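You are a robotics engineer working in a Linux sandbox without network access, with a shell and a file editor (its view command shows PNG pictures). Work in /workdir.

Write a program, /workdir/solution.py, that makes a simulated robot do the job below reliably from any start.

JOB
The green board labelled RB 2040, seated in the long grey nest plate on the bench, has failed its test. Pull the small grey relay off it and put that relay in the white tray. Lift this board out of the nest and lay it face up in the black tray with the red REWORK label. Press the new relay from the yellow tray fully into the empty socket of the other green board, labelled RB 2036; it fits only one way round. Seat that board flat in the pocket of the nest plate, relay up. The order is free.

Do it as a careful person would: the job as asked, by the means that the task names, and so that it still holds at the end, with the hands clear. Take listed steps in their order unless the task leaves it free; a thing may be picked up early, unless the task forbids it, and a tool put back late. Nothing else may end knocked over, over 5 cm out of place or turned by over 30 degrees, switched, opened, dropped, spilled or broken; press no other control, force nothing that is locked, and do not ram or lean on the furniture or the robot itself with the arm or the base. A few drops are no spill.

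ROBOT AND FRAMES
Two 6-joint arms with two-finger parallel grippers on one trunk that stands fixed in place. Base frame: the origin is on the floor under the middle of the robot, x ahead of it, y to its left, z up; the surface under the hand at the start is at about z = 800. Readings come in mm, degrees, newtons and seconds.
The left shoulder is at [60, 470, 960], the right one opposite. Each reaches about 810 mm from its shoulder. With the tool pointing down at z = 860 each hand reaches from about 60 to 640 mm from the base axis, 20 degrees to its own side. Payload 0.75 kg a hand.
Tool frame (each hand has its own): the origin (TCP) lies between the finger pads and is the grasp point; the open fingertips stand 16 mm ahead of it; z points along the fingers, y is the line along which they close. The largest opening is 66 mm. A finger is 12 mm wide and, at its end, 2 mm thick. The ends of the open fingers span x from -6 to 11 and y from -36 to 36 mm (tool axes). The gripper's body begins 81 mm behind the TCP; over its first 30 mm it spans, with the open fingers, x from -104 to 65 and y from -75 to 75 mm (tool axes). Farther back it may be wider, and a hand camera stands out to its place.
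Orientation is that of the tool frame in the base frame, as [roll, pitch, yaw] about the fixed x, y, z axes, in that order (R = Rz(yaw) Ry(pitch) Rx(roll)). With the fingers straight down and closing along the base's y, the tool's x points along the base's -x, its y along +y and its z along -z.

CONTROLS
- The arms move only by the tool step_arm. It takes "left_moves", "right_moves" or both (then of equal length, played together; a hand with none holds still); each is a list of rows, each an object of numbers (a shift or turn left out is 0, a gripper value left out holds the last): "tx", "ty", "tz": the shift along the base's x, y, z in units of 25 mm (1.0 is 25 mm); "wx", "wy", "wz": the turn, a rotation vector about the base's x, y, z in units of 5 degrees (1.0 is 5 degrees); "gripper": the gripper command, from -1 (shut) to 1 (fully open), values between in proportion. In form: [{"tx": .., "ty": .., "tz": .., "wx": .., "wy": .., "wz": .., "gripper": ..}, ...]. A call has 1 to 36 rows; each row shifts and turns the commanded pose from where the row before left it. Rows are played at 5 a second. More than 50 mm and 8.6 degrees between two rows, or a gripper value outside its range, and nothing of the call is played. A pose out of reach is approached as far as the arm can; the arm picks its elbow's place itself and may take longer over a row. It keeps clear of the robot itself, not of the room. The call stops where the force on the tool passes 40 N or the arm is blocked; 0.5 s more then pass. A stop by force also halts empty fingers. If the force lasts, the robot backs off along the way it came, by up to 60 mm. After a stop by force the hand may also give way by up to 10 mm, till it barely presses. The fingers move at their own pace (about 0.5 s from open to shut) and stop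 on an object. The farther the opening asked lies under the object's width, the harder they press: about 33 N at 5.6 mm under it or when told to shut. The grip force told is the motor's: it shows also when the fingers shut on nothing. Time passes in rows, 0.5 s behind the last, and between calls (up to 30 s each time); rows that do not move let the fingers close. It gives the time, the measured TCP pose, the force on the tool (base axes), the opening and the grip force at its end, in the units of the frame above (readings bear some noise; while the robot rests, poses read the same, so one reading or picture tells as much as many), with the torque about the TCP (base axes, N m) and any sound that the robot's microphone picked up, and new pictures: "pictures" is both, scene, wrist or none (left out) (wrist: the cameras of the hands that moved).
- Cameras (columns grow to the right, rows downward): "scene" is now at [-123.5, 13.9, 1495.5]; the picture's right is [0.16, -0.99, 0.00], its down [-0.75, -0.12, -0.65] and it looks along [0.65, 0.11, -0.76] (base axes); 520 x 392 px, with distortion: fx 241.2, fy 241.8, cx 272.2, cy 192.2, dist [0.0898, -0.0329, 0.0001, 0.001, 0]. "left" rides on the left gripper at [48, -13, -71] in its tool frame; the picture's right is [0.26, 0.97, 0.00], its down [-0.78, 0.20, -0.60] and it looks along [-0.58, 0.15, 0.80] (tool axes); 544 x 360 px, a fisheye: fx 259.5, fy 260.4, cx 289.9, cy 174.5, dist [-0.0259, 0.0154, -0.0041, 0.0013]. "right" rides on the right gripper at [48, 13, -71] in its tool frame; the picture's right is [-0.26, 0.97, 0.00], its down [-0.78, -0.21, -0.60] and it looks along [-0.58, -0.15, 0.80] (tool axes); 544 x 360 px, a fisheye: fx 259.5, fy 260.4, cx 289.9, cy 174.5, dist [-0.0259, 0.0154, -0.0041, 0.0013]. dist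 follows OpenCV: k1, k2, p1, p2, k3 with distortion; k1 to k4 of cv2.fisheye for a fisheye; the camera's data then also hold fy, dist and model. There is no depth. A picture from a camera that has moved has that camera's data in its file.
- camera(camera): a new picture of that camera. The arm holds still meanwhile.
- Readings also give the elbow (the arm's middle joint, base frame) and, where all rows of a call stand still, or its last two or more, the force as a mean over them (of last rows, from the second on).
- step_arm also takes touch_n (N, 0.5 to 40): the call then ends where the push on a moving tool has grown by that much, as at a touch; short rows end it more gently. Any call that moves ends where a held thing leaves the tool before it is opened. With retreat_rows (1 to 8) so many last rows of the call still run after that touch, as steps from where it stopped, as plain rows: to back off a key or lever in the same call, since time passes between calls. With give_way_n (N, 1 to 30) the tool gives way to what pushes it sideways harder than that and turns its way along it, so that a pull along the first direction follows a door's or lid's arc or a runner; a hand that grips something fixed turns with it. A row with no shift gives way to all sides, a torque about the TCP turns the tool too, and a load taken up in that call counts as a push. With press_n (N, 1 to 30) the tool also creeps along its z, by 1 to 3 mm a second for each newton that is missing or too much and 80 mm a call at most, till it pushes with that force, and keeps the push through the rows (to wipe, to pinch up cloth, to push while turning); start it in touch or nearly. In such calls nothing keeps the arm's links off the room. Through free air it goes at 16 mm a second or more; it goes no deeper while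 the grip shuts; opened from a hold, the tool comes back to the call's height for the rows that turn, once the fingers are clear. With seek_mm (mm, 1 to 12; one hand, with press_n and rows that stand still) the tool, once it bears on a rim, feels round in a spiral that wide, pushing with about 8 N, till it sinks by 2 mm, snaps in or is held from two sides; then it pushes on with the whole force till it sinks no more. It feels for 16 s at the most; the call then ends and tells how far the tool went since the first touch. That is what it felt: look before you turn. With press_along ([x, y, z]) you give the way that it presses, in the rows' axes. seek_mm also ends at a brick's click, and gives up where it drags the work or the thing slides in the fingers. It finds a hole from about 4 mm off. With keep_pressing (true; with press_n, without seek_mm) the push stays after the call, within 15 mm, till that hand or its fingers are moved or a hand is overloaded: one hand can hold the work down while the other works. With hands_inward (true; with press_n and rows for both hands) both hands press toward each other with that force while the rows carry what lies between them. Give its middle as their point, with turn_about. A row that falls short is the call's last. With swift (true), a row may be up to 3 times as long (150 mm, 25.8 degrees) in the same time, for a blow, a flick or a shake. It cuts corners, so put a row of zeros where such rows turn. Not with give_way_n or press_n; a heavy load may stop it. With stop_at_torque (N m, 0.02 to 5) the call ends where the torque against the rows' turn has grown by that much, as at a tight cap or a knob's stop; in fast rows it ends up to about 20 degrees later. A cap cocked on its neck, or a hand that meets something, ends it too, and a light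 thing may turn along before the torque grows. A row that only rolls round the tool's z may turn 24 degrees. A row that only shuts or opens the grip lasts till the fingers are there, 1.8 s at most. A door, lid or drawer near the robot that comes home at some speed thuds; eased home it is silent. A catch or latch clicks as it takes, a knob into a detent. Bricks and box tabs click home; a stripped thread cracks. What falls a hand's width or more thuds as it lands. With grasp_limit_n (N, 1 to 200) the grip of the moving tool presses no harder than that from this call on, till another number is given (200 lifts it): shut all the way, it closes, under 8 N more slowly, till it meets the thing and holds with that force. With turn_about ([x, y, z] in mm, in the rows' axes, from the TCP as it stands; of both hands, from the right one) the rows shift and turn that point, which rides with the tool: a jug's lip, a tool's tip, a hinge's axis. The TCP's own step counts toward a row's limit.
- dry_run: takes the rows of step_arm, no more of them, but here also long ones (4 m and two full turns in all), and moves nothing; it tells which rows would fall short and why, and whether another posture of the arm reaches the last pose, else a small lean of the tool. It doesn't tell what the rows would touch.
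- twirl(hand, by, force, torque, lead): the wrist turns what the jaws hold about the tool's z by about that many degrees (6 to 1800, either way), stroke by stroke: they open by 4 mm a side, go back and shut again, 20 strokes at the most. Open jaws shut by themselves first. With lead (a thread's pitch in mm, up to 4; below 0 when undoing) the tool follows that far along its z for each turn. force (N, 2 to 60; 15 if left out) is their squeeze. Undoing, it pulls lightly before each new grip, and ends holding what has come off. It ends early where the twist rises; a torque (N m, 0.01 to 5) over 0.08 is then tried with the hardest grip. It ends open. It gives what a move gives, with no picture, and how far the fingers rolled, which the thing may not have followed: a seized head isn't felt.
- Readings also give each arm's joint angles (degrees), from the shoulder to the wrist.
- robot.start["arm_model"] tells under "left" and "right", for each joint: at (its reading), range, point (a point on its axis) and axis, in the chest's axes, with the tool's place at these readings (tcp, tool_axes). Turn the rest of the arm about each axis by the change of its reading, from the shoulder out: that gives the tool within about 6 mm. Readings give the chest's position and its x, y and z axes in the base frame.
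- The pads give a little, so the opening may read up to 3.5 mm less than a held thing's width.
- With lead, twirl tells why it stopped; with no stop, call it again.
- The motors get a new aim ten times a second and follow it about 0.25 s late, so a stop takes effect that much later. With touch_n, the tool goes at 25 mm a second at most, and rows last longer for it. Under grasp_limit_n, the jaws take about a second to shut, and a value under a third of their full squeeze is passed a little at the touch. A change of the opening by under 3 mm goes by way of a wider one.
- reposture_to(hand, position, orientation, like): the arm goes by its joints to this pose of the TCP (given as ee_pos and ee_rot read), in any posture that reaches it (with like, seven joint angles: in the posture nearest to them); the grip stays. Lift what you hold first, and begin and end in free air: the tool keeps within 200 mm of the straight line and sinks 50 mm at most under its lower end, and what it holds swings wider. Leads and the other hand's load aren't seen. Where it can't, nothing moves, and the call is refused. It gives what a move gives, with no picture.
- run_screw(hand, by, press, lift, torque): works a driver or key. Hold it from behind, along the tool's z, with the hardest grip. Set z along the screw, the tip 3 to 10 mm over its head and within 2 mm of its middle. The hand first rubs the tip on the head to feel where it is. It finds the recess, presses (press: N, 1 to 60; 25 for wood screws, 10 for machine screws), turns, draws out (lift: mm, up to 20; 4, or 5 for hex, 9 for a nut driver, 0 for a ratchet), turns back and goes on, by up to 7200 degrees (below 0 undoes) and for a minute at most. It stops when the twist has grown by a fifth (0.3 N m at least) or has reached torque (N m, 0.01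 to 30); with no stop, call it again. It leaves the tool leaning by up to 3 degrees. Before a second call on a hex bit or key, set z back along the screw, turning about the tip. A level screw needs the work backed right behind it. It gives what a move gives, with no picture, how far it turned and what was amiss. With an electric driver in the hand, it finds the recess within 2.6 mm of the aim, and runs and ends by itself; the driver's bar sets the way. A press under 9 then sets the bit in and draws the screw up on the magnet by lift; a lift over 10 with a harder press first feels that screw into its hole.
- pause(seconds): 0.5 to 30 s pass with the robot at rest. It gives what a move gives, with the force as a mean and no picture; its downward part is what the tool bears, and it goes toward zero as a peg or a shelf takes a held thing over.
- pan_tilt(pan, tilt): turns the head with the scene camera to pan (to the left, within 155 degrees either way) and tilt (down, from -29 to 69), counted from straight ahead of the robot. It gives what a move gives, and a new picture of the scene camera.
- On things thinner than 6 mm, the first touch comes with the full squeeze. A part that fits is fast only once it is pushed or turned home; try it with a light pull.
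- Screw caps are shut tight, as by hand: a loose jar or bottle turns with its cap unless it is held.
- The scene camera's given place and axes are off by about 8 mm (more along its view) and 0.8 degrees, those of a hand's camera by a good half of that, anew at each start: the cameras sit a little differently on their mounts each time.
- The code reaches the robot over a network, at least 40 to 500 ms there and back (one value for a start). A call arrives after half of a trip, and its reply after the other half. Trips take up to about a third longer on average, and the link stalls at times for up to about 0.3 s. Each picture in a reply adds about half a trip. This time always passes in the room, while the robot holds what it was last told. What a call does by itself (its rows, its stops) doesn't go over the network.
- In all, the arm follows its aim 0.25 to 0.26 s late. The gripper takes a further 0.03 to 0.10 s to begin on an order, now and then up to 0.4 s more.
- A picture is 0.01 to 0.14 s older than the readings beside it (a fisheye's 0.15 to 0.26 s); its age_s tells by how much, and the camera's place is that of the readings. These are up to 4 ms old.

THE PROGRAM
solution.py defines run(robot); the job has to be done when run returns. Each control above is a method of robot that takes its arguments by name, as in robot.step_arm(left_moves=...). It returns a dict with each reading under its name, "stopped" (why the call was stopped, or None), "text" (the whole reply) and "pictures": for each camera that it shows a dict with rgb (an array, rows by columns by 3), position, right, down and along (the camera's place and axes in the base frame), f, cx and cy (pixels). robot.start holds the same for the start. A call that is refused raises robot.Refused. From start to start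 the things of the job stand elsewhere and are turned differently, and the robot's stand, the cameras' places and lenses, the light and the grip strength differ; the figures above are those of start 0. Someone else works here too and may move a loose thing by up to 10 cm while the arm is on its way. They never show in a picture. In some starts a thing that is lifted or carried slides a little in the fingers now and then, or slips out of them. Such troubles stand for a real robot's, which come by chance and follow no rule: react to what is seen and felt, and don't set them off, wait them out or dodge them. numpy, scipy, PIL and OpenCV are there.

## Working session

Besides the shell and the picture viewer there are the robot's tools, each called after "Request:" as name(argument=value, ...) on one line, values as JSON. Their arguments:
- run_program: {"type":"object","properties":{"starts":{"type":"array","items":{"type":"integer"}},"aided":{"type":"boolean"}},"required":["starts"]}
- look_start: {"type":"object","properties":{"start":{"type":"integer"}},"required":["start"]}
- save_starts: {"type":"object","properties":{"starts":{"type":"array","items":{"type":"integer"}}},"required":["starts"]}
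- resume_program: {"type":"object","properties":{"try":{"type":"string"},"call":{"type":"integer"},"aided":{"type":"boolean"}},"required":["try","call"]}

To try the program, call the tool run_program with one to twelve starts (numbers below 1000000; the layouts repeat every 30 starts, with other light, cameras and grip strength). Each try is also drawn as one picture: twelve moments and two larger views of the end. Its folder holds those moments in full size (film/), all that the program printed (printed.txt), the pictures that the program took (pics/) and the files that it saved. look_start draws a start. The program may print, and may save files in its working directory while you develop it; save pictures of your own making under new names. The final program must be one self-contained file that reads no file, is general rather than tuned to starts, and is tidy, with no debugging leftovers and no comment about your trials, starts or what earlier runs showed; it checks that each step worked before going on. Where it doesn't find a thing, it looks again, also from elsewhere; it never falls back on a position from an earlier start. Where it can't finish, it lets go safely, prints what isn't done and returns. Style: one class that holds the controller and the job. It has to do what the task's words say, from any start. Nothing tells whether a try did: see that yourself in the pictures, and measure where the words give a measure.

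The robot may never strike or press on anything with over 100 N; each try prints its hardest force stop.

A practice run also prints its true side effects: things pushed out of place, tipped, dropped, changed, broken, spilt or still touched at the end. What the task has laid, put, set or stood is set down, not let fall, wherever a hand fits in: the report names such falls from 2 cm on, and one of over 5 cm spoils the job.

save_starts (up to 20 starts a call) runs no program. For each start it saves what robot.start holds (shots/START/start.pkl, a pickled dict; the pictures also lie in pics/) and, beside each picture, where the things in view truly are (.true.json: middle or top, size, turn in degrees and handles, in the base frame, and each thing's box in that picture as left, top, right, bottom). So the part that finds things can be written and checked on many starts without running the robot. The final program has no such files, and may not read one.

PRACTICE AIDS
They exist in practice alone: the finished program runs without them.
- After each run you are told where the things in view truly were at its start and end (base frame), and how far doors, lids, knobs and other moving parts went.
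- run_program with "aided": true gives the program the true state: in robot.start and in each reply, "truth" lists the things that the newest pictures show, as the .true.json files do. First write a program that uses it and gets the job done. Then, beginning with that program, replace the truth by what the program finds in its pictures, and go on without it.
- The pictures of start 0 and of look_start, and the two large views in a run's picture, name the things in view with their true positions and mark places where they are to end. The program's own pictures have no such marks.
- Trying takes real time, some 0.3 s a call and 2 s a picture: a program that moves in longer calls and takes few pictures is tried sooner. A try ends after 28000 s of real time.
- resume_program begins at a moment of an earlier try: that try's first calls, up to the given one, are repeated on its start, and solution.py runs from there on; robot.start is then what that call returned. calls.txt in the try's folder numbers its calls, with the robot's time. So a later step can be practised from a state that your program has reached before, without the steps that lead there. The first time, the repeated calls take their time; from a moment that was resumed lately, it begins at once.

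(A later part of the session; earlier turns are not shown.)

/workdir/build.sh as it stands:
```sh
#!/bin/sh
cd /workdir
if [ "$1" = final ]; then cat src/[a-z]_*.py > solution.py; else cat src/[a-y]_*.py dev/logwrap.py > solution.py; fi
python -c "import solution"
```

Request:
run_program(starts=[20,21,22,23,24,25,26,27,28,29])

```text
start 20: the program ran to its end; ended at 449 s after 158 calls; force stops 0; side effects: none; picture: runs/025_start20/film.png
truly, at the start (base frame, mm): relay board middle [500.0, 151.0, 816.0], turned 90.0 degrees; plug-in relay middle [496.0, 169.0, 820.0], turned 90.0 degrees; weighing tray middle [324.0, 218.0, 817.0], turned 91.0 degrees; rework tray top [330.0, -69.0, 804.0], turned 90.0 degrees; empty-socket board middle [291.0, 365.0, 806.0], turned -29.0 degrees; grey nest pocket top [500.0, 151.0, 809.0], turned 90.0 degrees; rework tray middle [330.0, -69.0, 811.0], turned 90.0 degrees; plug-in relay middle [445.0, 406.0, 810.0], turned 90.0 degrees; relay tray middle [430.0, 431.0, 809.0], turned 90.0 degrees; nest plate middle [500.0, 121.0, 812.0], turned 90.0 degrees
truly, at the end (base frame, mm): relay board middle [314.0, -42.0, 810.0], turned -89.0 degrees; plug-in relay middle [328.0, 200.0, 810.0], turned -90.0 degrees; weighing tray middle [324.0, 218.0, 817.0], turned 91.0 degrees; rework tray top [330.0, -69.0, 804.0], turned 90.0 degrees; empty-socket board middle [501.0, 150.0, 816.0], turned 90.0 degrees; grey nest pocket top [500.0, 151.0, 809.0], turned 90.0 degrees; relay tray middle [430.0, 431.0, 809.0], turned 90.0 degrees; lid valve lever middle [552.0, -445.0, 896.0], turned to -25.0 degrees (shut -25.0, open 25.0); start button middle [555.0, 547.0, 860.0], slid to -0.0 (shut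 0.0, open 4.0); reset button middle [555.0, 605.0, 860.0], slid to -0.0 (shut 0.0, open 4.0); emergency stop button middle [620.0, 555.0, 878.0], slid to 0.0 (shut 0.0, open 8.0); plug-in relay middle [497.0, 168.0, 820.0], turned 90.0 degrees; mode dial middle [580.0, 680.0, 864.0], turned to 0.0 degrees (shut 0.0, open 120.0); tool drawer middle [408.0, -410.0, 617.0], slid to 0.0 (shut 0.0, open 380.0); rework tray middle [330.0, -69.0, 811.0], turned 90.0 degrees
truly, parts that move: mode dial turns from 0 (shut) to 120 (open) degrees: 0 at the start, 0 to 0 on the way, 0 at the end; lid valve lever turns from -25 (shut) to 25 (open) degrees: -25 at the start, -25 to -25 on the way, -25 at the end; tool drawer slides from 0 (shut) to 380 (open) mm: 0 at the start, 0 to 0 on the way, 0 at the end; start button slides from 0 (shut) to 4 (open) mm: -0 at the start, -0 to -0 on the way, -0 at the end; emergency stop button slides from 0 (shut) to 8 (open) mm: 0 at the start, 0 to 0 on the way, 0 at the end; reset button slides from 0 (shut) to 4 (open) mm: -0 at the start, -0 to -0 on the way, -0 at the end; acrylic lid turns from 0 (shut) to 80 (open) degrees: -0 at the start, -0 to -0 on the way, -0 at the end; outer clamp bar turns from 0 (shut) to 88 (open) degrees: 0 at the start, 0 to 0 on the way, 0 at the end
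Done: putting the old relay in the white tray
Done: laying board RB 2040 in the black tray
Done: pressing the new relay into board RB 2036
Done: seating board RB 2036 in the nest

start 21: the program ran to its end; ended at 514 s after 161 calls; force stops 0; side effects: none; picture: runs/025_start21/film.png
truly, at the start (base frame, mm): relay board middle [500.0, 30.0, 816.0], turned 90.0 degrees; plug-in relay middle [496.0, 48.0, 820.0], turned 90.0 degrees; weighing tray middle [320.0, 30.0, 817.0], turned 90.0 degrees; rework tray top [330.0, -190.0, 804.0], turned 90.0 degrees; empty-socket board middle [285.0, 279.0, 806.0], turned -37.0 degrees; grey nest pocket top [500.0, 30.0, 809.0], turned 90.0 degrees; rework tray middle [330.0, -190.0, 811.0], turned 90.0 degrees; nest plate middle [500.0, 0.0, 812.0], turned 90.0 degrees; plug-in relay middle [445.0, 285.0, 810.0], turned 90.0 degrees; relay tray middle [430.0, 310.0, 809.0], turned 90.0 degrees; start button middle [555.0, 447.0, 860.0], slid to -0.0 (shut 0.0, open 4.0); emergency stop button middle [620.0, 455.0, 878.0], slid to 0.0 (shut 0.0, open 8.0)
truly, at the end (base frame, mm): relay board middle [320.0, -169.0, 810.0], turned 89.0 degrees; plug-in relay middle [317.0, 47.0, 810.0], turned 90.0 degrees; weighing tray middle [320.0, 30.0, 817.0], turned 90.0 degrees; rework tray top [330.0, -190.0, 804.0], turned 90.0 degrees; empty-socket board middle [500.0, 29.0, 816.0], turned 90.0 degrees; grey nest pocket top [500.0, 30.0, 809.0], turned 90.0 degrees; relay tray middle [430.0, 310.0, 809.0], turned 90.0 degrees; lid valve lever middle [552.0, -545.0, 896.0], turned to -25.0 degrees (shut -25.0, open 25.0); start button middle [555.0, 447.0, 860.0], slid to -0.0 (shut 0.0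, open 4.0); reset button middle [555.0, 505.0, 860.0], slid to -0.0 (shut 0.0, open 4.0); rework tray middle [330.0, -190.0, 811.0], turned 90.0 degrees; mode dial middle [580.0, 580.0, 864.0], turned to 0.0 degrees (shut 0.0, open 120.0); emergency stop button middle [620.0, 455.0, 878.0], slid to 0.0 (shut 0.0, open 8.0); tester power switch middle [580.0, 648.0, 864.0], turned to 60.0 degrees (shut 0.0, open 60.0); tool drawer middle [408.0, -510.0, 617.0], slid to 0.0 (shut 0.0, open 380.0)
truly, parts that move: start button slides from 0 (shut) to 4 (open) mm: -0 at the start, -0 to -0 on the way, -0 at the end; emergency stop button slides from 0 (shut) to 8 (open) mm: 0 at the start, 0 to 0 on the way, 0 at the end; mode dial turns from 0 (shut) to 120 (open) degrees: 0 at the start, 0 to 0 on the way, 0 at the end; tester power switch turns from 0 (shut) to 60 (open) degrees: 60 at the start, 60 to 60 on the way, 60 at the end; tool drawer slides from 0 (shut) to 380 (open) mm: 0 at the start, 0 to 0 on the way, 0 at the end; lid valve lever turns from -25 (shut) to 25 (open) degrees: -25 at the start, -25 to -25 on the way, -25 at the end; reset button slides from 0 (shut) to 4 (open) mm: -0 at the start, -0 to -0 on the way, -0 at the end; acrylic lid turns from 0 (shut) to 80 (open) degrees: -0 at the start, -0 to -0 on the way, -0 at the end
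Done: putting the old relay in the white tray
Done: laying board RB 2040 in the black tray
Done: pressing the new relay into board RB 2036
Done: seating board RB 2036 in the nest

start 22: the program ran to its end; ended at 471 s after 165 calls; force stops 0; side effects: none; picture: runs/025_start22/film.png
truly, at the start (base frame, mm): relay board middle [500.0, 28.0, 816.0], turned 90.0 degrees; plug-in relay middle [496.0, 46.0, 820.0], turned 90.0 degrees; weighing tray middle [320.0, 28.0, 817.0], turned 90.0 degrees; rework tray top [330.0, -192.0, 804.0], turned 90.0 degrees; empty-socket board middle [281.0, 294.0, 806.0], turned -29.0 degrees; grey nest pocket top [500.0, 28.0, 809.0], turned 90.0 degrees; plug-in relay middle [445.0, 283.0, 810.0], turned 90.0 degrees; relay tray middle [430.0, 308.0, 809.0], turned 90.0 degrees; rework tray middle [330.0, -192.0, 811.0], turned 90.0 degrees; nest plate middle [500.0, -2.0, 812.0], turned 90.0 degrees; start button middle [555.0, 447.0, 860.0], slid to -0.0 (shut 0.0, open 4.0); emergency stop button middle [620.0, 455.0, 878.0], slid to 0.0 (shut 0.0, open 8.0); reset button middle [555.0, 505.0, 860.0], slid to -0.0 (shut 0.0, open 4.0); outer clamp bar middle [824.0, 167.0, 917.0], turned to 0.0 degrees (shut 0.0, open 88.0)
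truly, at the end (base frame, mm): relay board middle [328.0, -171.0, 810.0], turned 90.0 degrees; plug-in relay middle [343.0, 13.0, 810.0], turned 89.0 degrees; weighing tray middle [320.0, 28.0, 817.0], turned 90.0 degrees; rework tray top [330.0, -192.0, 804.0], turned 90.0 degrees; empty-socket board middle [500.0, 28.0, 816.0], turned 90.0 degrees; grey nest pocket top [500.0, 28.0, 809.0], turned 90.0 degrees; relay tray middle [430.0, 308.0, 809.0], turned 90.0 degrees; lid valve lever middle [552.0, -545.0, 896.0], turned to -25.0 degrees (shut -25.0, open 25.0); rework tray middle [330.0, -192.0, 811.0], turned 90.0 degrees; start button middle [555.0, 447.0, 860.0], slid to -0.0 (shut 0.0, open 4.0); reset button middle [555.0, 505.0, 860.0], slid to -0.0 (shut 0.0, open 4.0); mode dial middle [580.0, 580.0, 864.0], turned to 0.0 degrees (shut 0.0, open 120.0); emergency stop button middle [620.0, 455.0, 878.0], slid to 0.0 (shut 0.0, open 8.0); tester power switch middle [580.0, 648.0, 864.0], turned to 60.0 degrees (shut 0.0, open 60.0); tool drawer middle [408.0, -510.0, 617.0], slid to 0.0 (shut 0.0, open 380.0)
truly, parts that move: start button slides from 0 (shut) to 4 (open) mm: -0 at the start, -0 to -0 on the way, -0 at the end; emergency stop button slides from 0 (shut) to 8 (open) mm: 0 at the start, 0 to 0 on the way, 0 at the end; reset button slides from 0 (shut) to 4 (open) mm: -0 at the start, -0 to -0 on the way, -0 at the end; outer clamp bar turns from 0 (shut) to 88 (open) degrees: 0 at the start, 0 to 0 on the way, 0 at the end; mode dial turns from 0 (shut) to 120 (open) degrees: 0 at the start, 0 to 0 on the way, 0 at the end; tester power switch turns from 0 (shut) to 60 (open) degrees: 60 at the start, 60 to 60 on the way, 60 at the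 end; lid valve lever turns from -25 (shut) to 25 (open) degrees: -25 at the start, -25 to -25 on the way, -25 at the end; tool drawer slides from 0 (shut) to 380 (open) mm: 0 at the start, 0 to 0 on the way, 0 at the end
Done: putting the old relay in the white tray
Done: laying board RB 2040 in the black tray
Done: pressing the new relay into board RB 2036
Done: seating board RB 2036 in the nest

start 23: the program ran to its end; ended at 537 s after 199 calls; force stops 0; side effects: none; picture: runs/025_start23/film.png
truly, at the start (base frame, mm): relay board middle [500.0, 15.0, 816.0], turned 90.0 degrees; plug-in relay middle [496.0, 33.0, 820.0], turned 90.0 degrees; weighing tray middle [320.0, 15.0, 817.0], turned 90.0 degrees; rework tray top [379.0, -337.0, 804.0], turned 172.0 degrees; empty-socket board middle [280.0, 181.0, 806.0], turned -64.0 degrees; grey nest pocket top [500.0, 15.0, 809.0], turned 90.0 degrees; plug-in relay middle [445.0, 270.0, 810.0], turned 90.0 degrees; relay tray middle [430.0, 295.0, 809.0], turned 90.0 degrees; nest plate middle [500.0, -15.0, 812.0], turned 90.0 degrees; start button middle [555.0, 447.0, 860.0], slid to -0.0 (shut 0.0, open 4.0); rework tray middle [379.0, -337.0, 811.0], turned 172.0 degrees; emergency stop button middle [620.0, 455.0, 878.0], slid to 0.0 (shut 0.0, open 8.0); reset button middle [555.0, 505.0, 860.0], slid to -0.0 (shut 0.0, open 4.0); mode dial middle [580.0, 580.0, 864.0], turned to 0.0 degrees (shut 0.0, open 120.0)
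truly, at the end (base frame, mm): relay board middle [375.0, -333.0, 810.0], turned -9.0 degrees; plug-in relay middle [347.0, 4.0, 810.0], turned -1.0 degrees; weighing tray middle [327.0, 16.0, 817.0], turned 89.0 degrees; rework tray top [379.0, -337.0, 804.0], turned 172.0 degrees; empty-socket board middle [498.0, 16.0, 816.0], turned 90.0 degrees; grey nest pocket top [499.0, 15.0, 809.0], turned 90.0 degrees; rework tray middle [379.0, -337.0, 811.0], turned 172.0 degrees; relay tray middle [430.0, 295.0, 809.0], turned 90.0 degrees; start button middle [555.0, 447.0, 860.0], slid to -0.0 (shut 0.0, open 4.0); reset button middle [555.0, 505.0, 860.0], slid to -0.0 (shut 0.0, open 4.0); lid valve lever middle [552.0, -545.0, 896.0], turned to -25.0 degrees (shut -25.0, open 25.0); mode dial middle [580.0, 580.0, 864.0], turned to 0.0 degrees (shut 0.0, open 120.0); emergency stop button middle [620.0, 455.0, 878.0], slid to 0.0 (shut 0.0, open 8.0); tester power switch middle [580.0, 648.0, 864.0], turned to 60.0 degrees (shut 0.0, open 60.0); tool drawer middle [408.0, -510.0, 617.0], slid to 0.0 (shut 0.0, open 380.0)
truly, parts that move: start button slides from 0 (shut) to 4 (open) mm: -0 at the start, -0 to -0 on the way, -0 at the end; emergency stop button slides from 0 (shut) to 8 (open) mm: 0 at the start, 0 to 0 on the way, 0 at the end; reset button slides from 0 (shut) to 4 (open) mm: -0 at the start, -0 to -0 on the way, -0 at the end; mode dial turns from 0 (shut) to 120 (open) degrees: 0 at the start, 0 to 0 on the way, 0 at the end; tester power switch turns from 0 (shut) to 60 (open) degrees: 60 at the start, 60 to 60 on the way, 60 at the end; lid valve lever turns from -25 (shut) to 25 (open) degrees: -25 at the start, -25 to -25 on the way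, -25 at the end; tool drawer slides from 0 (shut) to 380 (open) mm: 0 at the start, 0 to 0 on the way, 0 at the end; acrylic lid turns from 0 (shut) to 80 (open) degrees: -0 at the start, -0 to -0 on the way, -0 at the end
Trouble: board RB 2040 slipped out of the right hand
Done: putting the old relay in the white tray
Done: laying board RB 2040 in the black tray
Done: pressing the new relay into board RB 2036
Done: seating board RB 2036 in the nest

start 24: the program ran to its end; ended at 486 s after 162 calls; force stops 0; side effects: none; picture: runs/025_start24/film.png
truly, at the start (base frame, mm): relay board middle [550.0, 152.0, 816.0], turned 90.0 degrees; plug-in relay middle [546.0, 170.0, 820.0], turned 90.0 degrees; weighing tray middle [370.0, 152.0, 817.0], turned 90.0 degrees; rework tray top [380.0, -68.0, 804.0], turned 90.0 degrees; empty-socket board middle [330.0, 355.0, 806.0], turned 109.0 degrees; grey nest pocket top [550.0, 152.0, 809.0], turned 90.0 degrees; lid valve lever middle [602.0, -545.0, 896.0], turned to -25.0 degrees (shut -25.0, open 25.0); plug-in relay middle [495.0, 407.0, 810.0], turned 90.0 degrees; relay tray middle [480.0, 432.0, 809.0], turned 90.0 degrees; tool drawer middle [458.0, -510.0, 617.0], slid to 0.0 (shut 0.0, open 380.0); start button middle [605.0, 447.0, 860.0], slid to -0.0 (shut 0.0, open 4.0); reset button middle [605.0, 505.0, 860.0], slid to -0.0 (shut 0.0, open 4.0)
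truly, at the end (base frame, mm): relay board middle [374.0, -17.0, 810.0], turned 92.0 degrees; plug-in relay middle [370.0, 130.0, 810.0], turned 90.0 degrees; weighing tray middle [370.0, 152.0, 817.0], turned 90.0 degrees; rework tray top [380.0, -68.0, 804.0], turned 90.0 degrees; empty-socket board middle [550.0, 151.0, 816.0], turned 90.0 degrees; grey nest pocket top [549.0, 152.0, 809.0], turned 90.0 degrees; relay tray middle [480.0, 432.0, 809.0], turned 90.0 degrees; lid valve lever middle [602.0, -545.0, 896.0], turned to -25.0 degrees (shut -25.0, open 25.0); start button middle [605.0, 447.0, 860.0], slid to -0.0 (shut 0.0, open 4.0); reset button middle [605.0, 505.0, 860.0], slid to -0.0 (shut 0.0, open 4.0); mode dial middle [630.0, 580.0, 864.0], turned to 0.0 degrees (shut 0.0, open 120.0); emergency stop button middle [670.0, 455.0, 878.0], slid to 0.0 (shut 0.0, open 8.0)
truly, parts that move: lid valve lever turns from -25 (shut) to 25 (open) degrees: -25 at the start, -25 to -25 on the way, -25 at the end; tool drawer slides from 0 (shut) to 380 (open) mm: 0 at the start, 0 to 0 on the way, 0 at the end; start button slides from 0 (shut) to 4 (open) mm: -0 at the start, -0 to -0 on the way, -0 at the end; reset button slides from 0 (shut) to 4 (open) mm: -0 at the start, -0 to -0 on the way, -0 at the end; mode dial turns from 0 (shut) to 120 (open) degrees: 0 at the start, 0 to 0 on the way, 0 at the end; emergency stop button slides from 0 (shut) to 8 (open) mm: 0 at the start, 0 to 0 on the way, 0 at the end; outer clamp bar turns from 0 (shut) to 88 (open) degrees: 0 at the start, 0 to 0 on the way, 0 at the end; outer toggle clamp turns from 0 (shut) to 58 (open) degrees: -0 at the start, -0 to -0 on the way, -0 at the end
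Done: putting the old relay in the white tray
Done: laying board RB 2040 in the black tray
Done: pressing the new relay into board RB 2036
Done: seating board RB 2036 in the nest

start 25: the program ran to its end; ended at 671 s after 228 calls; force stops 0; side effects: none; picture: runs/025_start25/film.png
truly, at the start (base frame, mm): relay board middle [550.0, 44.0, 816.0], turned 90.0 degrees; plug-in relay middle [546.0, 62.0, 820.0], turned 90.0 degrees; weighing tray middle [353.0, 44.0, 817.0], turned 74.0 degrees; rework tray top [349.0, -187.0, 804.0], turned -89.0 degrees; empty-socket board middle [358.0, 196.0, 806.0], turned -172.0 degrees; grey nest pocket top [550.0, 44.0, 809.0], turned 90.0 degrees; rework tray middle [349.0, -187.0, 811.0], turned -89.0 degrees; plug-in relay middle [495.0, 299.0, 810.0], turned 90.0 degrees; relay tray middle [480.0, 324.0, 809.0], turned 90.0 degrees; nest plate middle [550.0, 14.0, 812.0], turned 90.0 degrees
truly, at the end (base frame, mm): relay board middle [346.0, -150.0, 810.0], turned 91.0 degrees; plug-in relay middle [343.0, 20.0, 810.0], turned 75.0 degrees; weighing tray middle [353.0, 44.0, 817.0], turned 74.0 degrees; rework tray top [349.0, -187.0, 804.0], turned -89.0 degrees; empty-socket board middle [551.0, 45.0, 816.0], turned 90.0 degrees; grey nest pocket top [550.0, 44.0, 809.0], turned 90.0 degrees; relay tray middle [480.0, 324.0, 809.0], turned 90.0 degrees; rework tray middle [349.0, -187.0, 811.0], turned -89.0 degrees; lid valve lever middle [602.0, -495.0, 896.0], turned to -25.0 degrees (shut -25.0, open 25.0); start button middle [605.0, 497.0, 860.0], slid to -0.0 (shut 0.0, open 4.0); reset button middle [605.0, 555.0, 860.0], slid to -0.0 (shut 0.0, open 4.0); emergency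 stop button middle [670.0, 505.0, 878.0], slid to 0.0 (shut 0.0, open 8.0); mode dial middle [630.0, 630.0, 864.0], turned to 0.0 degrees (shut 0.0, open 120.0)
truly, parts that move: emergency stop button slides from 0 (shut) to 8 (open) mm: 0 at the start, 0 to 0 on the way, 0 at the end; mode dial turns from 0 (shut) to 120 (open) degrees: 0 at the start, 0 to 0 on the way, 0 at the end; lid valve lever turns from -25 (shut) to 25 (open) degrees: -25 at the start, -25 to -25 on the way, -25 at the end; start button slides from 0 (shut) to 4 (open) mm: -0 at the start, -0 to -0 on the way, -0 at the end; reset button slides from 0 (shut) to 4 (open) mm: -0 at the start, -0 to -0 on the way, -0 at the end; acrylic lid turns from 0 (shut) to 80 (open) degrees: -0 at the start, -0 to -0 on the way, -0 at the end; outer clamp bar turns from 0 (shut) to 88 (open) degrees: 0 at the start, 0 to 0 on the way, 0 at the end; outer toggle clamp turns from 0 (shut) to 58 (open) degrees: -0 at the start, -0 to -0 on the way, -0 at the end
Trouble: board RB 2040 slipped out of the left hand
Trouble: the new relay does not show under the left hand
Done: putting the old relay in the white tray
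Done: laying board RB 2040 in the black tray
Done: pressing the new relay into board RB 2036
Done: seating board RB 2036 in the nest

start 26: the program ran to its end; ended at 461 s after 164 calls; force stops 0; side effects: none; picture: runs/025_start26/film.png
truly, at the start (base frame, mm): relay board middle [550.0, 85.0, 816.0], turned 90.0 degrees; plug-in relay middle [546.0, 103.0, 820.0], turned 90.0 degrees; weighing tray middle [357.0, 92.0, 817.0], turned 170.0 degrees; rework tray top [345.0, -175.0, 804.0], turned -89.0 degrees; empty-socket board middle [325.0, 306.0, 806.0], turned 111.0 degrees; grey nest pocket top [550.0, 85.0, 809.0], turned 90.0 degrees; rework tray middle [345.0, -175.0, 811.0], turned -89.0 degrees; nest plate middle [550.0, 55.0, 812.0], turned 90.0 degrees; plug-in relay middle [495.0, 340.0, 810.0], turned 90.0 degrees; relay tray middle [480.0, 365.0, 809.0], turned 90.0 degrees
truly, at the end (base frame, mm): relay board middle [333.0, -187.0, 810.0], turned 97.0 degrees; plug-in relay middle [342.0, 79.0, 810.0], turned 79.0 degrees; weighing tray middle [357.0, 92.0, 817.0], turned 170.0 degrees; rework tray top [345.0, -175.0, 804.0], turned -89.0 degrees; empty-socket board middle [551.0, 84.0, 816.0], turned 90.0 degrees; grey nest pocket top [550.0, 85.0, 809.0], turned 90.0 degrees; relay tray middle [480.0, 365.0, 809.0], turned 90.0 degrees; rework tray middle [345.0, -175.0, 811.0], turned -89.0 degrees; lid valve lever middle [602.0, -545.0, 896.0], turned to -25.0 degrees (shut -25.0, open 25.0); start button middle [605.0, 447.0, 860.0], slid to -0.0 (shut 0.0, open 4.0); reset button middle [605.0, 505.0, 860.0], slid to -0.0 (shut 0.0, open 4.0); mode dial middle [630.0, 580.0, 864.0], turned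 to 0.0 degrees (shut 0.0, open 120.0); emergency stop button middle [670.0, 455.0, 878.0], slid to 0.0 (shut 0.0, open 8.0); tester power switch middle [630.0, 648.0, 864.0], turned to 60.0 degrees (shut 0.0, open 60.0)
truly, parts that move: start button slides from 0 (shut) to 4 (open) mm: -0 at the start, -0 to -0 on the way, -0 at the end; reset button slides from 0 (shut) to 4 (open) mm: -0 at the start, -0 to -0 on the way, -0 at the end; mode dial turns from 0 (shut) to 120 (open) degrees: 0 at the start, 0 to 0 on the way, 0 at the end; emergency stop button slides from 0 (shut) to 8 (open) mm: 0 at the start, 0 to 0 on the way, 0 at the end; lid valve lever turns from -25 (shut) to 25 (open) degrees: -25 at the start, -25 to -25 on the way, -25 at the end; outer clamp bar turns from 0 (shut) to 88 (open) degrees: 0 at the start, 0 to 0 on the way, 0 at the end; acrylic lid turns from 0 (shut) to 80 (open) degrees: -0 at the start, -0 to -0 on the way, -0 at the end; outer toggle clamp turns from 0 (shut) to 58 (open) degrees: -0 at the start, -0 to -0 on the way, -0 at the end
Done: putting the old relay in the white tray
Done: laying board RB 2040 in the black tray
Done: pressing the new relay into board RB 2036
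Done: seating board RB 2036 in the nest

start 27: the program ran to its end; ended at 580 s after 210 calls; force stops 0; side effects: none; picture: runs/025_start27/film.png
truly, at the start (base frame, mm): relay board middle [500.0, -99.0, 816.0], turned 90.0 degrees; plug-in relay middle [496.0, -81.0, 820.0], turned 90.0 degrees; weighing tray middle [320.0, -99.0, 817.0], turned 90.0 degrees; rework tray top [296.0, -383.0, 804.0], turned 86.0 degrees; empty-socket board middle [270.0, 161.0, 806.0], turned -113.0 degrees; grey nest pocket top [500.0, -99.0, 809.0], turned 90.0 degrees; plug-in relay middle [445.0, 156.0, 810.0], turned 90.0 degrees; relay tray middle [430.0, 181.0, 809.0], turned 90.0 degrees; nest plate middle [500.0, -129.0, 812.0], turned 90.0 degrees; rework tray middle [296.0, -383.0, 811.0], turned 86.0 degrees; lid valve lever middle [552.0, -445.0, 896.0], turned to -25.0 degrees (shut -25.0, open 25.0)
truly, at the end (base frame, mm): relay board middle [302.0, -335.0, 810.0], turned -95.0 degrees; plug-in relay middle [342.0, -99.0, 810.0], turned -164.0 degrees; weighing tray middle [320.0, -99.0, 817.0], turned 90.0 degrees; rework tray top [296.0, -383.0, 804.0], turned 86.0 degrees; empty-socket board middle [501.0, -99.0, 816.0], turned 90.0 degrees; grey nest pocket top [500.0, -99.0, 809.0], turned 90.0 degrees; rework tray middle [296.0, -383.0, 811.0], turned 86.0 degrees; lid valve lever middle [552.0, -445.0, 896.0], turned to -25.0 degrees (shut -25.0, open 25.0); start button middle [555.0, 547.0, 860.0], slid to -0.0 (shut 0.0, open 4.0); reset button middle [555.0, 605.0, 860.0], slid to -0.0 (shut 0.0, open 4.0); relay tray middle [430.0, 181.0, 809.0], turned 90.0 degrees; emergency stop button middle [620.0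, 555.0, 878.0], slid to 0.0 (shut 0.0, open 8.0); tool drawer middle [408.0, -410.0, 617.0], slid to 0.0 (shut 0.0, open 380.0); mode dial middle [580.0, 680.0, 864.0], turned to 0.0 degrees (shut 0.0, open 120.0)
truly, parts that move: lid valve lever turns from -25 (shut) to 25 (open) degrees: -25 at the start, -25 to -25 on the way, -25 at the end; emergency stop button slides from 0 (shut) to 8 (open) mm: 0 at the start, 0 to 0 on the way, 0 at the end; tool drawer slides from 0 (shut) to 380 (open) mm: 0 at the start, 0 to 0 on the way, 0 at the end; start button slides from 0 (shut) to 4 (open) mm: -0 at the start, -0 to -0 on the way, -0 at the end; reset button slides from 0 (shut) to 4 (open) mm: -0 at the start, -0 to -0 on the way, -0 at the end; mode dial turns from 0 (shut) to 120 (open) degrees: 0 at the start, 0 to 0 on the way, 0 at the end; acrylic lid turns from 0 (shut) to 80 (open) degrees: -0 at the start, -0 to -0 on the way, -0 at the end; inner clamp bar turns from 0 (shut) to 88 (open) degrees: 0 at the start, 0 to 0 on the way, 0 at the end
Done: putting the old relay in the white tray
Done: laying board RB 2040 in the black tray
Done: pressing the new relay into board RB 2036
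Done: seating board RB 2036 in the nest

start 28: the program ran to its end; ended at 974 s after 363 calls; force stops 0; side effects: none; picture: runs/025_start28/film.png
truly, at the start (base frame, mm): relay board middle [550.0, -75.0, 816.0], turned 90.0 degrees; weighing tray middle [348.0, -73.0, 817.0], turned -178.0 degrees; rework tray top [359.0, -322.0, 804.0], turned 92.0 degrees; empty-socket board middle [321.0, 98.0, 806.0], turned -18.0 degrees; grey nest pocket top [550.0, -75.0, 809.0], turned 90.0 degrees; rework tray middle [359.0, -322.0, 811.0], turned 92.0 degrees; plug-in relay middle [495.0, 180.0, 810.0], turned 90.0 degrees; relay tray middle [480.0, 205.0, 809.0], turned 90.0 degrees; nest plate middle [550.0, -105.0, 812.0], turned 90.0 degrees; lid valve lever middle [602.0, -445.0, 896.0], turned to -25.0 degrees (shut -25.0, open 25.0)
truly, at the end (base frame, mm): relay board middle [335.0, 204.0, 806.0], turned -90.0 degrees; plug-in relay middle [339.0, -71.0, 810.0], turned -86.0 degrees; weighing tray middle [348.0, -73.0, 817.0], turned -178.0 degrees; rework tray top [359.0, -322.0, 804.0], turned 92.0 degrees; empty-socket board middle [550.0, -75.0, 816.0], turned 90.0 degrees; grey nest pocket top [550.0, -75.0, 809.0], turned 90.0 degrees; rework tray middle [359.0, -322.0, 811.0], turned 92.0 degrees; lid valve lever middle [602.0, -445.0, 896.0], turned to -25.0 degrees (shut -25.0, open 25.0); start button middle [605.0, 547.0, 860.0], slid to -0.0 (shut 0.0, open 4.0); relay tray middle [480.0, 205.0, 809.0], turned 90.0 degrees; reset button middle [605.0, 605.0, 860.0], slid to -0.0 (shut 0.0, open 4.0); tool drawer middle [458.0, -410.0, 617.0], slid to 0.0 (shut 0.0, open 380.0)
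truly, parts that move: lid valve lever turns from -25 (shut) to 25 (open) degrees: -25 at the start, -25 to -25 on the way, -25 at the end; start button slides from 0 (shut) to 4 (open) mm: -0 at the start, -0 to -0 on the way, -0 at the end; reset button slides from 0 (shut) to 4 (open) mm: -0 at the start, -0 to -0 on the way, -0 at the end; tool drawer slides from 0 (shut) to 380 (open) mm: 0 at the start, 0 to 0 on the way, 0 at the end; acrylic lid turns from 0 (shut) to 80 (open) degrees: -0 at the start, -0 to -0 on the way, -0 at the end; inner clamp bar turns from 0 (shut) to 88 (open) degrees: 0 at the start, 0 to 0 on the way, 0 at the end; inner toggle clamp turns from 0 (shut) to 58 (open) degrees: -0 at the start, -0 to -0 on the way, -0 at the end; grey nest probes slides from 0 (shut) to 2 (open) mm: -0 at the start, -0 to -0 on the way, -0 at the end
Trouble: board RB 2040 slipped out of the right hand
Trouble: no hand can take board RB 2040 to its place
Trouble: no hand can take board RB 2040 to its place
Trouble: no hand can take board RB 2040 to its place
Trouble: no hand can take board RB 2040 to its place
Trouble: no hand can take board RB 2040 to its place
Trouble: the left hand did not get hold of board RB 2036
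Trouble: no hand can take board RB 2036 to its place
Done: putting the old relay in the white tray
Not done: laying board RB 2040 in the black tray
Done: pressing the new relay into board RB 2036
Done: seating board RB 2036 in the nest

start 29: the program ran to its end; ended at 422 s after 157 calls; force stops 0; side effects: none; picture: runs/025_start29/film.png
truly, at the start (base frame, mm): relay board middle [541.0, 10.0, 816.0], turned 90.0 degrees; plug-in relay middle [537.0, 28.0, 820.0], turned 90.0 degrees; weighing tray middle [361.0, 10.0, 817.0], turned 90.0 degrees; rework tray top [371.0, -210.0, 804.0], turned 90.0 degrees; empty-socket board middle [290.0, 205.0, 806.0], turned 98.0 degrees; grey nest pocket top [541.0, 10.0, 809.0], turned 90.0 degrees; plug-in relay middle [486.0, 265.0, 810.0], turned 90.0 degrees; relay tray middle [471.0, 290.0, 809.0], turned 90.0 degrees; rework tray middle [371.0, -210.0, 811.0], turned 90.0 degrees; nest plate middle [541.0, -20.0, 812.0], turned 90.0 degrees; start button middle [555.0, 497.0, 860.0], slid to -0.0 (shut 0.0, open 4.0); emergency stop button middle [620.0, 505.0, 878.0], slid to 0.0 (shut 0.0, open 8.0); reset button middle [555.0, 555.0, 860.0], slid to -0.0 (shut 0.0, open 4.0)
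truly, at the end (base frame, mm): relay board middle [369.0, -185.0, 810.0], turned 90.0 degrees; plug-in relay middle [363.0, 16.0, 810.0], turned 90.0 degrees; weighing tray middle [361.0, 10.0, 817.0], turned 90.0 degrees; rework tray top [371.0, -210.0, 804.0], turned 90.0 degrees; empty-socket board middle [543.0, 10.0, 816.0], turned 90.0 degrees; grey nest pocket top [542.0, 10.0, 809.0], turned 90.0 degrees; lid valve lever middle [552.0, -495.0, 896.0], turned to -25.0 degrees (shut -25.0, open 25.0); rework tray middle [371.0, -210.0, 811.0], turned 90.0 degrees; relay tray middle [471.0, 290.0, 809.0], turned 90.0 degrees; start button middle [555.0, 497.0, 860.0], slid to -0.0 (shut 0.0, open 4.0); reset button middle [555.0, 555.0, 860.0], slid to -0.0 (shut 0.0, open 4.0); emergency stop button middle [620.0, 505.0, 878.0], slid to 0.0 (shut 0.0, open 8.0); mode dial middle [580.0, 630.0, 864.0], turned to 0.0 degrees (shut 0.0, open 120.0); tool drawer middle [408.0, -460.0, 617.0], slid to 0.0 (shut 0.0, open 380.0)
truly, parts that move: start button slides from 0 (shut) to 4 (open) mm: -0 at the start, -0 to -0 on the way, -0 at the end; emergency stop button slides from 0 (shut) to 8 (open) mm: 0 at the start, 0 to 0 on the way, 0 at the end; reset button slides from 0 (shut) to 4 (open) mm: -0 at the start, -0 to -0 on the way, -0 at the end; mode dial turns from 0 (shut) to 120 (open) degrees: 0 at the start, 0 to 0 on the way, 0 at the end; lid valve lever turns from -25 (shut) to 25 (open) degrees: -25 at the start, -25 to -25 on the way, -25 at the end; tool drawer slides from 0 (shut) to 380 (open) mm: 0 at the start, 0 to 0 on the way, 0 at the end; tester power switch turns from 0 (shut) to 60 (open) degrees: 60 at the start, 60 to 60 on the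 way, 60 at the end; acrylic lid turns from 0 (shut) to 80 (open) degrees: -0 at the start, -0 to -0 on the way, -0 at the end
Done: putting the old relay in the white tray
Done: laying board RB 2040 in the black tray
Done: pressing the new relay into board RB 2036
Done: seating board RB 2036 in the nest
```

View /workdir/runs/025_start28/film.png

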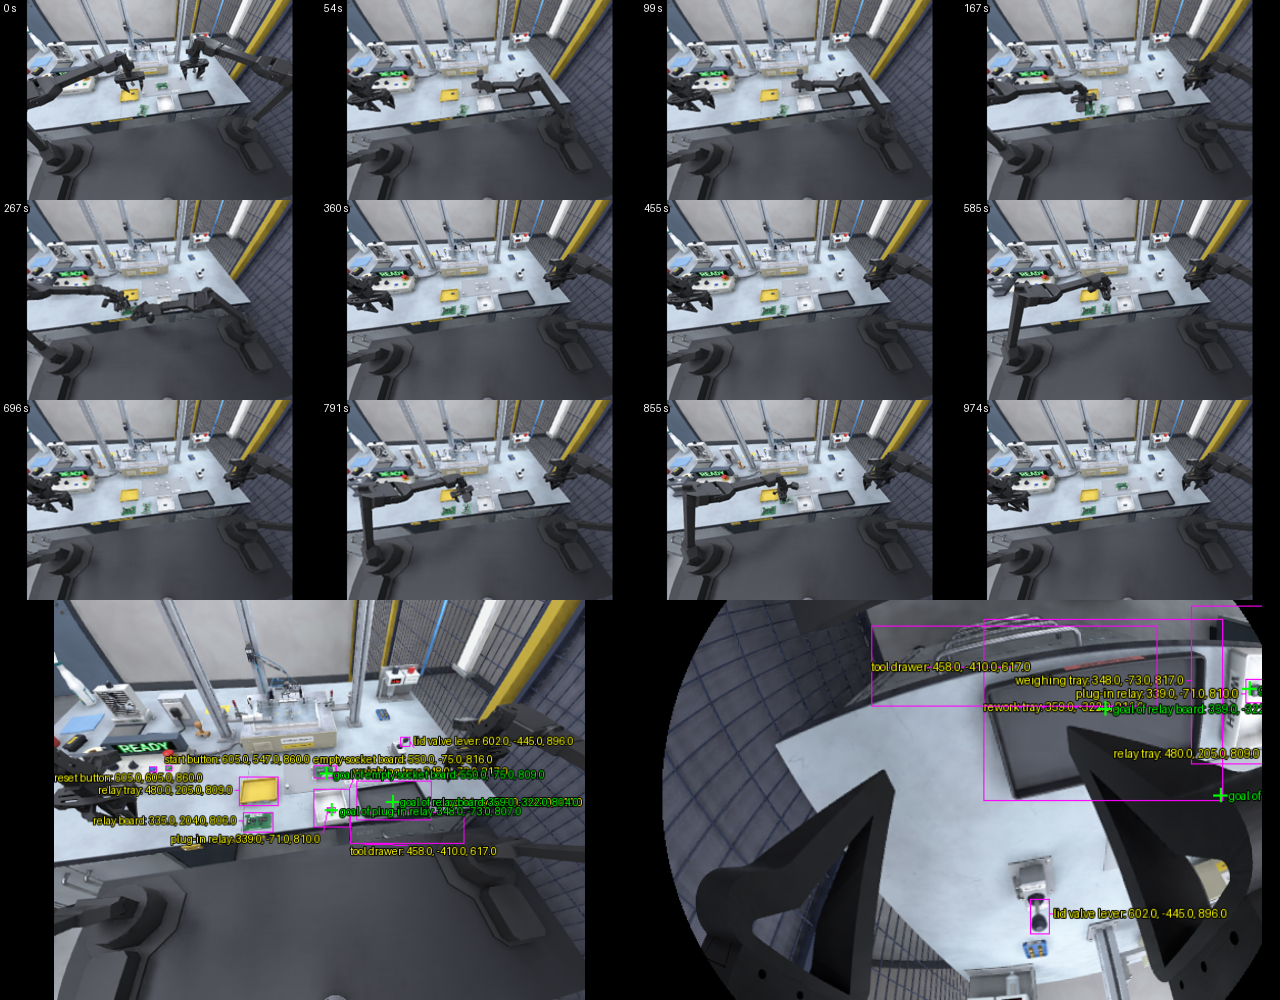

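```bash
cd /workdir && ./build.sh && cat dev/fuzz.sh dev/sh.sh; cat dev/fuzz.py 2>/dev/null | head -90; ls dev
```

```text
cd /workdir/dev; (timeout 560 python t_fuzz.py "range($1,$1+45)" > /tmp/f1.txt 2>&1 &  timeout 560 python t_fuzz.py "range($1+45,$1+90)" > /tmp/f2.txt 2>&1; wait); cat /tmp/f[12].txt | grep -c ' ok '; cat /tmp/f[12].txt | grep -v ' ok ' | cut -c1-200 | head -8; cat /tmp/f[12].txt | grep ' ok ' | sed -E 's/^[0-9]+ ok //; s/ [0-9]+s$//' | sort | uniq -c | sort -rn | head -14
#!/bin/sh
awk -v a=$2 -v b=$3 '$1>=a && $1<=b' /workdir/runs/$1/dbg.txt | grep -E "${4:-.}" | sed -E 's/ +/ /g; s/\[ ?([^ ]+ [^ ]+ [^ ]+) [^]]*\] F/[\1] F/' | cut -c1-${5:-140}
Ms.pkl
Ms2.pkl
ba0.py
ba1.py
ba2.py
base.py
drop.py
e1.py
e10r.py
e2.py
e3.py
e4.py
e5.py
e5r.py
e6r.py
e7r.py
e8r.py
e9r.py
ed.py
fing.py
fuzz.sh
geo.py
hset.pkl
kin.pkl
lib.py
loadset.pkl
logwrap.py
mkset.py
mounts.pkl
moved.py
pics.py
relset.pkl
resume.py
set.pkl
sh.sh
sum.sh
t_a.py
t_bias.py
t_bias2.py
t_bload.py
t_board.py
t_clear.py
t_dry.py
t_fric.py
t_fuzz.py
t_height.py
t_height2.py
t_height3.py
t_id.py
t_kin.py
t_kp.py
t_load.py
t_load2.py
t_nest.py
t_plan.py
t_rel0.py
t_rel1.py
t_rel2.py
t_rel3.py
t_roll.py
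t_roll2.py
t_roll3.py
t_scene.py
t_see.py
t_shape.py
t_spots.py
t_step.py
t_top.py
t_top2.py
t_txt.py
t_white.py
top.npy
```

Request:
run_program(starts=[28,25,23], aided=true)

```text
start 28: the program ran to its end; ended at 1271 s after 449 calls; force stops 0; side effects: none; picture: runs/026_start28/film.png
truly, at the start (base frame, mm): relay board middle [550.0, -75.0, 816.0], turned 90.0 degrees; weighing tray middle [348.0, -73.0, 817.0], turned -178.0 degrees; rework tray top [359.0, -322.0, 804.0], turned 92.0 degrees; empty-socket board middle [321.0, 98.0, 806.0], turned -18.0 degrees; grey nest pocket top [550.0, -75.0, 809.0], turned 90.0 degrees; rework tray middle [359.0, -322.0, 811.0], turned 92.0 degrees; plug-in relay middle [495.0, 180.0, 810.0], turned 90.0 degrees; relay tray middle [480.0, 205.0, 809.0], turned 90.0 degrees; nest plate middle [550.0, -105.0, 812.0], turned 90.0 degrees; lid valve lever middle [602.0, -445.0, 896.0], turned to -25.0 degrees (shut -25.0, open 25.0)
truly, at the end (base frame, mm): relay board middle [551.0, -75.0, 816.0], turned 90.0 degrees; plug-in relay middle [331.0, 193.0, 806.0], turned 180.0 degrees; weighing tray middle [348.0, -73.0, 817.0], turned -178.0 degrees; rework tray top [359.0, -322.0, 804.0], turned 92.0 degrees; empty-socket board middle [552.0, -63.0, 824.0], turned 92.0 degrees; grey nest pocket top [550.0, -75.0, 809.0], turned 90.0 degrees; rework tray middle [359.0, -322.0, 811.0], turned 92.0 degrees; lid valve lever middle [602.0, -445.0, 896.0], turned to -25.0 degrees (shut -25.0, open 25.0); start button middle [605.0, 547.0, 860.0], slid to -0.0 (shut 0.0, open 4.0); relay tray middle [480.0, 205.0, 809.0], turned 90.0 degrees; reset button middle [605.0, 605.0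, 860.0], slid to -0.0 (shut 0.0, open 4.0)
truly, parts that move: lid valve lever turns from -25 (shut) to 25 (open) degrees: -25 at the start, -25 to -25 on the way, -25 at the end; start button slides from 0 (shut) to 4 (open) mm: -0 at the start, -0 to -0 on the way, -0 at the end; reset button slides from 0 (shut) to 4 (open) mm: -0 at the start, -0 to -0 on the way, -0 at the end; tool drawer slides from 0 (shut) to 380 (open) mm: 0 at the start, 0 to 0 on the way, 0 at the end; acrylic lid turns from 0 (shut) to 80 (open) degrees: -0 at the start, -0 to -0 on the way, -0 at the end; inner clamp bar turns from 0 (shut) to 88 (open) degrees: 0 at the start, 0 to 0 on the way, 0 at the end; inner toggle clamp turns from 0 (shut) to 58 (open) degrees: -0 at the start, -0 to -0 on the way, -0 at the end; outer clamp bar turns from 0 (shut) to 88 (open) degrees: 0 at the start, 0 to 0 on the way, 0 at the end
Trouble: board RB 2040 is not to be seen near [340. 200.]
Trouble: board RB 2040 is not to be seen near [340. 200.]
Trouble: board RB 2040 is not to be seen near [340. 200.]
Trouble: board RB 2040 is not to be seen near [340. 200.]
Trouble: board RB 2040 is not to be seen near [340. 200.]
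Trouble: board RB 2040 is not to be seen near [340. 200.]
Trouble: board RB 2040 is not to be seen near [340. 200.]
Trouble: board RB 2040 is not to be seen near [340. 200.]
Trouble: board RB 2040 is not to be seen near [340. 200.]
Trouble: board RB 2040 is not to be seen near [340. 200.]
Trouble: board RB 2036 does not go in
Trouble: board RB 2036 does not go in
Trouble: board RB 2036 is not to be seen near [361.  82.]
Trouble: board RB 2036 is not to be seen near [361.  82.]
Trouble: board RB 2036 is not to be seen near [361.  82.]
Not done: putting the old relay in the white tray
Not done: laying board RB 2040 in the black tray
Done: pressing the new relay into board RB 2036
Not done: seating board RB 2036 in the nest

start 25: the program ran to its end; ended at 568 s after 187 calls; force stops 0; side effects: none; picture: runs/026_start25/film.png
truly, at the start (base frame, mm): relay board middle [550.0, 44.0, 816.0], turned 90.0 degrees; plug-in relay middle [546.0, 62.0, 820.0], turned 90.0 degrees; weighing tray middle [353.0, 44.0, 817.0], turned 74.0 degrees; rework tray top [349.0, -187.0, 804.0], turned -89.0 degrees; empty-socket board middle [358.0, 196.0, 806.0], turned -172.0 degrees; grey nest pocket top [550.0, 44.0, 809.0], turned 90.0 degrees; rework tray middle [349.0, -187.0, 811.0], turned -89.0 degrees; plug-in relay middle [495.0, 299.0, 810.0], turned 90.0 degrees; relay tray middle [480.0, 324.0, 809.0], turned 90.0 degrees; nest plate middle [550.0, 14.0, 812.0], turned 90.0 degrees
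truly, at the end (base frame, mm): relay board middle [339.0, -153.0, 810.0], turned 93.0 degrees; plug-in relay middle [342.0, 19.0, 810.0], turned 75.0 degrees; weighing tray middle [353.0, 44.0, 817.0], turned 74.0 degrees; rework tray top [349.0, -187.0, 804.0], turned -89.0 degrees; empty-socket board middle [549.0, 45.0, 816.0], turned 91.0 degrees; grey nest pocket top [550.0, 44.0, 809.0], turned 90.0 degrees; relay tray middle [480.0, 324.0, 809.0], turned 90.0 degrees; rework tray middle [349.0, -187.0, 811.0], turned -89.0 degrees; lid valve lever middle [602.0, -495.0, 896.0], turned to -25.0 degrees (shut -25.0, open 25.0); start button middle [605.0, 497.0, 860.0], slid to -0.0 (shut 0.0, open 4.0); reset button middle [605.0, 555.0, 860.0], slid to -0.0 (shut 0.0, open 4.0); emergency stop button middle [670.0, 505.0, 878.0], slid to 0.0 (shut 0.0, open 8.0)
truly, parts that move: emergency stop button slides from 0 (shut) to 8 (open) mm: 0 at the start, 0 to 0 on the way, 0 at the end; mode dial turns from 0 (shut) to 120 (open) degrees: 0 at the start, 0 to 0 on the way, 0 at the end; lid valve lever turns from -25 (shut) to 25 (open) degrees: -25 at the start, -25 to -25 on the way, -25 at the end; start button slides from 0 (shut) to 4 (open) mm: -0 at the start, -0 to -0 on the way, -0 at the end; reset button slides from 0 (shut) to 4 (open) mm: -0 at the start, -0 to -0 on the way, -0 at the end; acrylic lid turns from 0 (shut) to 80 (open) degrees: -0 at the start, -0 to -0 on the way, -0 at the end; outer clamp bar turns from 0 (shut) to 88 (open) degrees: 0 at the start, 0 to 0 on the way, 0 at the end; outer toggle clamp turns from 0 (shut) to 58 (open) degrees: -0 at the start, -0 to -0 on the way, -0 at the end
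Trouble: board RB 2036 slipped out of the left hand
Done: putting the old relay in the white tray
Done: laying board RB 2040 in the black tray
Done: pressing the new relay into board RB 2036
Done: seating board RB 2036 in the nest

start 23: the program ran to its end; ended at 518 s after 187 calls; force stops 0; side effects: none; picture: runs/026_start23/film.png
truly, at the start (base frame, mm): relay board middle [500.0, 15.0, 816.0], turned 90.0 degrees; plug-in relay middle [496.0, 33.0, 820.0], turned 90.0 degrees; weighing tray middle [320.0, 15.0, 817.0], turned 90.0 degrees; rework tray top [379.0, -337.0, 804.0], turned 172.0 degrees; empty-socket board middle [280.0, 181.0, 806.0], turned -64.0 degrees; grey nest pocket top [500.0, 15.0, 809.0], turned 90.0 degrees; plug-in relay middle [445.0, 270.0, 810.0], turned 90.0 degrees; relay tray middle [430.0, 295.0, 809.0], turned 90.0 degrees; nest plate middle [500.0, -15.0, 812.0], turned 90.0 degrees; start button middle [555.0, 447.0, 860.0], slid to -0.0 (shut 0.0, open 4.0); rework tray middle [379.0, -337.0, 811.0], turned 172.0 degrees; emergency stop button middle [620.0, 455.0, 878.0], slid to 0.0 (shut 0.0, open 8.0); reset button middle [555.0, 505.0, 860.0], slid to -0.0 (shut 0.0, open 4.0); mode dial middle [580.0, 580.0, 864.0], turned to 0.0 degrees (shut 0.0, open 120.0)
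truly, at the end (base frame, mm): relay board middle [379.0, -342.0, 810.0], turned -10.0 degrees; plug-in relay middle [343.0, 6.0, 810.0], turned 0.0 degrees; weighing tray middle [324.0, 16.0, 817.0], turned 89.0 degrees; rework tray top [379.0, -337.0, 804.0], turned 172.0 degrees; empty-socket board middle [499.0, 14.0, 816.0], turned 90.0 degrees; grey nest pocket top [500.0, 15.0, 809.0], turned 90.0 degrees; rework tray middle [379.0, -337.0, 811.0], turned 172.0 degrees; relay tray middle [430.0, 295.0, 809.0], turned 90.0 degrees; start button middle [555.0, 447.0, 860.0], slid to -0.0 (shut 0.0, open 4.0); reset button middle [555.0, 505.0, 860.0], slid to -0.0 (shut 0.0, open 4.0); lid valve lever middle [552.0, -545.0, 896.0], turned to -25.0 degrees (shut -25.0, open 25.0); mode dial middle [580.0, 580.0, 864.0], turned to 0.0 degrees (shut 0.0, open 120.0); emergency stop button middle [620.0, 455.0, 878.0], slid to 0.0 (shut 0.0, open 8.0); tester power switch middle [580.0, 648.0, 864.0], turned to 60.0 degrees (shut 0.0, open 60.0); tool drawer middle [408.0, -510.0, 617.0], slid to 0.0 (shut 0.0, open 380.0)
truly, parts that move: start button slides from 0 (shut) to 4 (open) mm: -0 at the start, -0 to -0 on the way, -0 at the end; emergency stop button slides from 0 (shut) to 8 (open) mm: 0 at the start, 0 to 0 on the way, 0 at the end; reset button slides from 0 (shut) to 4 (open) mm: -0 at the start, -0 to -0 on the way, -0 at the end; mode dial turns from 0 (shut) to 120 (open) degrees: 0 at the start, 0 to 0 on the way, 0 at the end; tester power switch turns from 0 (shut) to 60 (open) degrees: 60 at the start, 60 to 60 on the way, 60 at the end; lid valve lever turns from -25 (shut) to 25 (open) degrees: -25 at the start, -25 to -25 on the way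, -25 at the end; tool drawer slides from 0 (shut) to 380 (open) mm: 0 at the start, 0 to 0 on the way, 0 at the end; acrylic lid turns from 0 (shut) to 80 (open) degrees: -0 at the start, -0 to -0 on the way, -0 at the end
Done: putting the old relay in the white tray
Done: laying board RB 2040 in the black tray
Done: pressing the new relay into board RB 2036
Done: seating board RB 2036 in the nest
```

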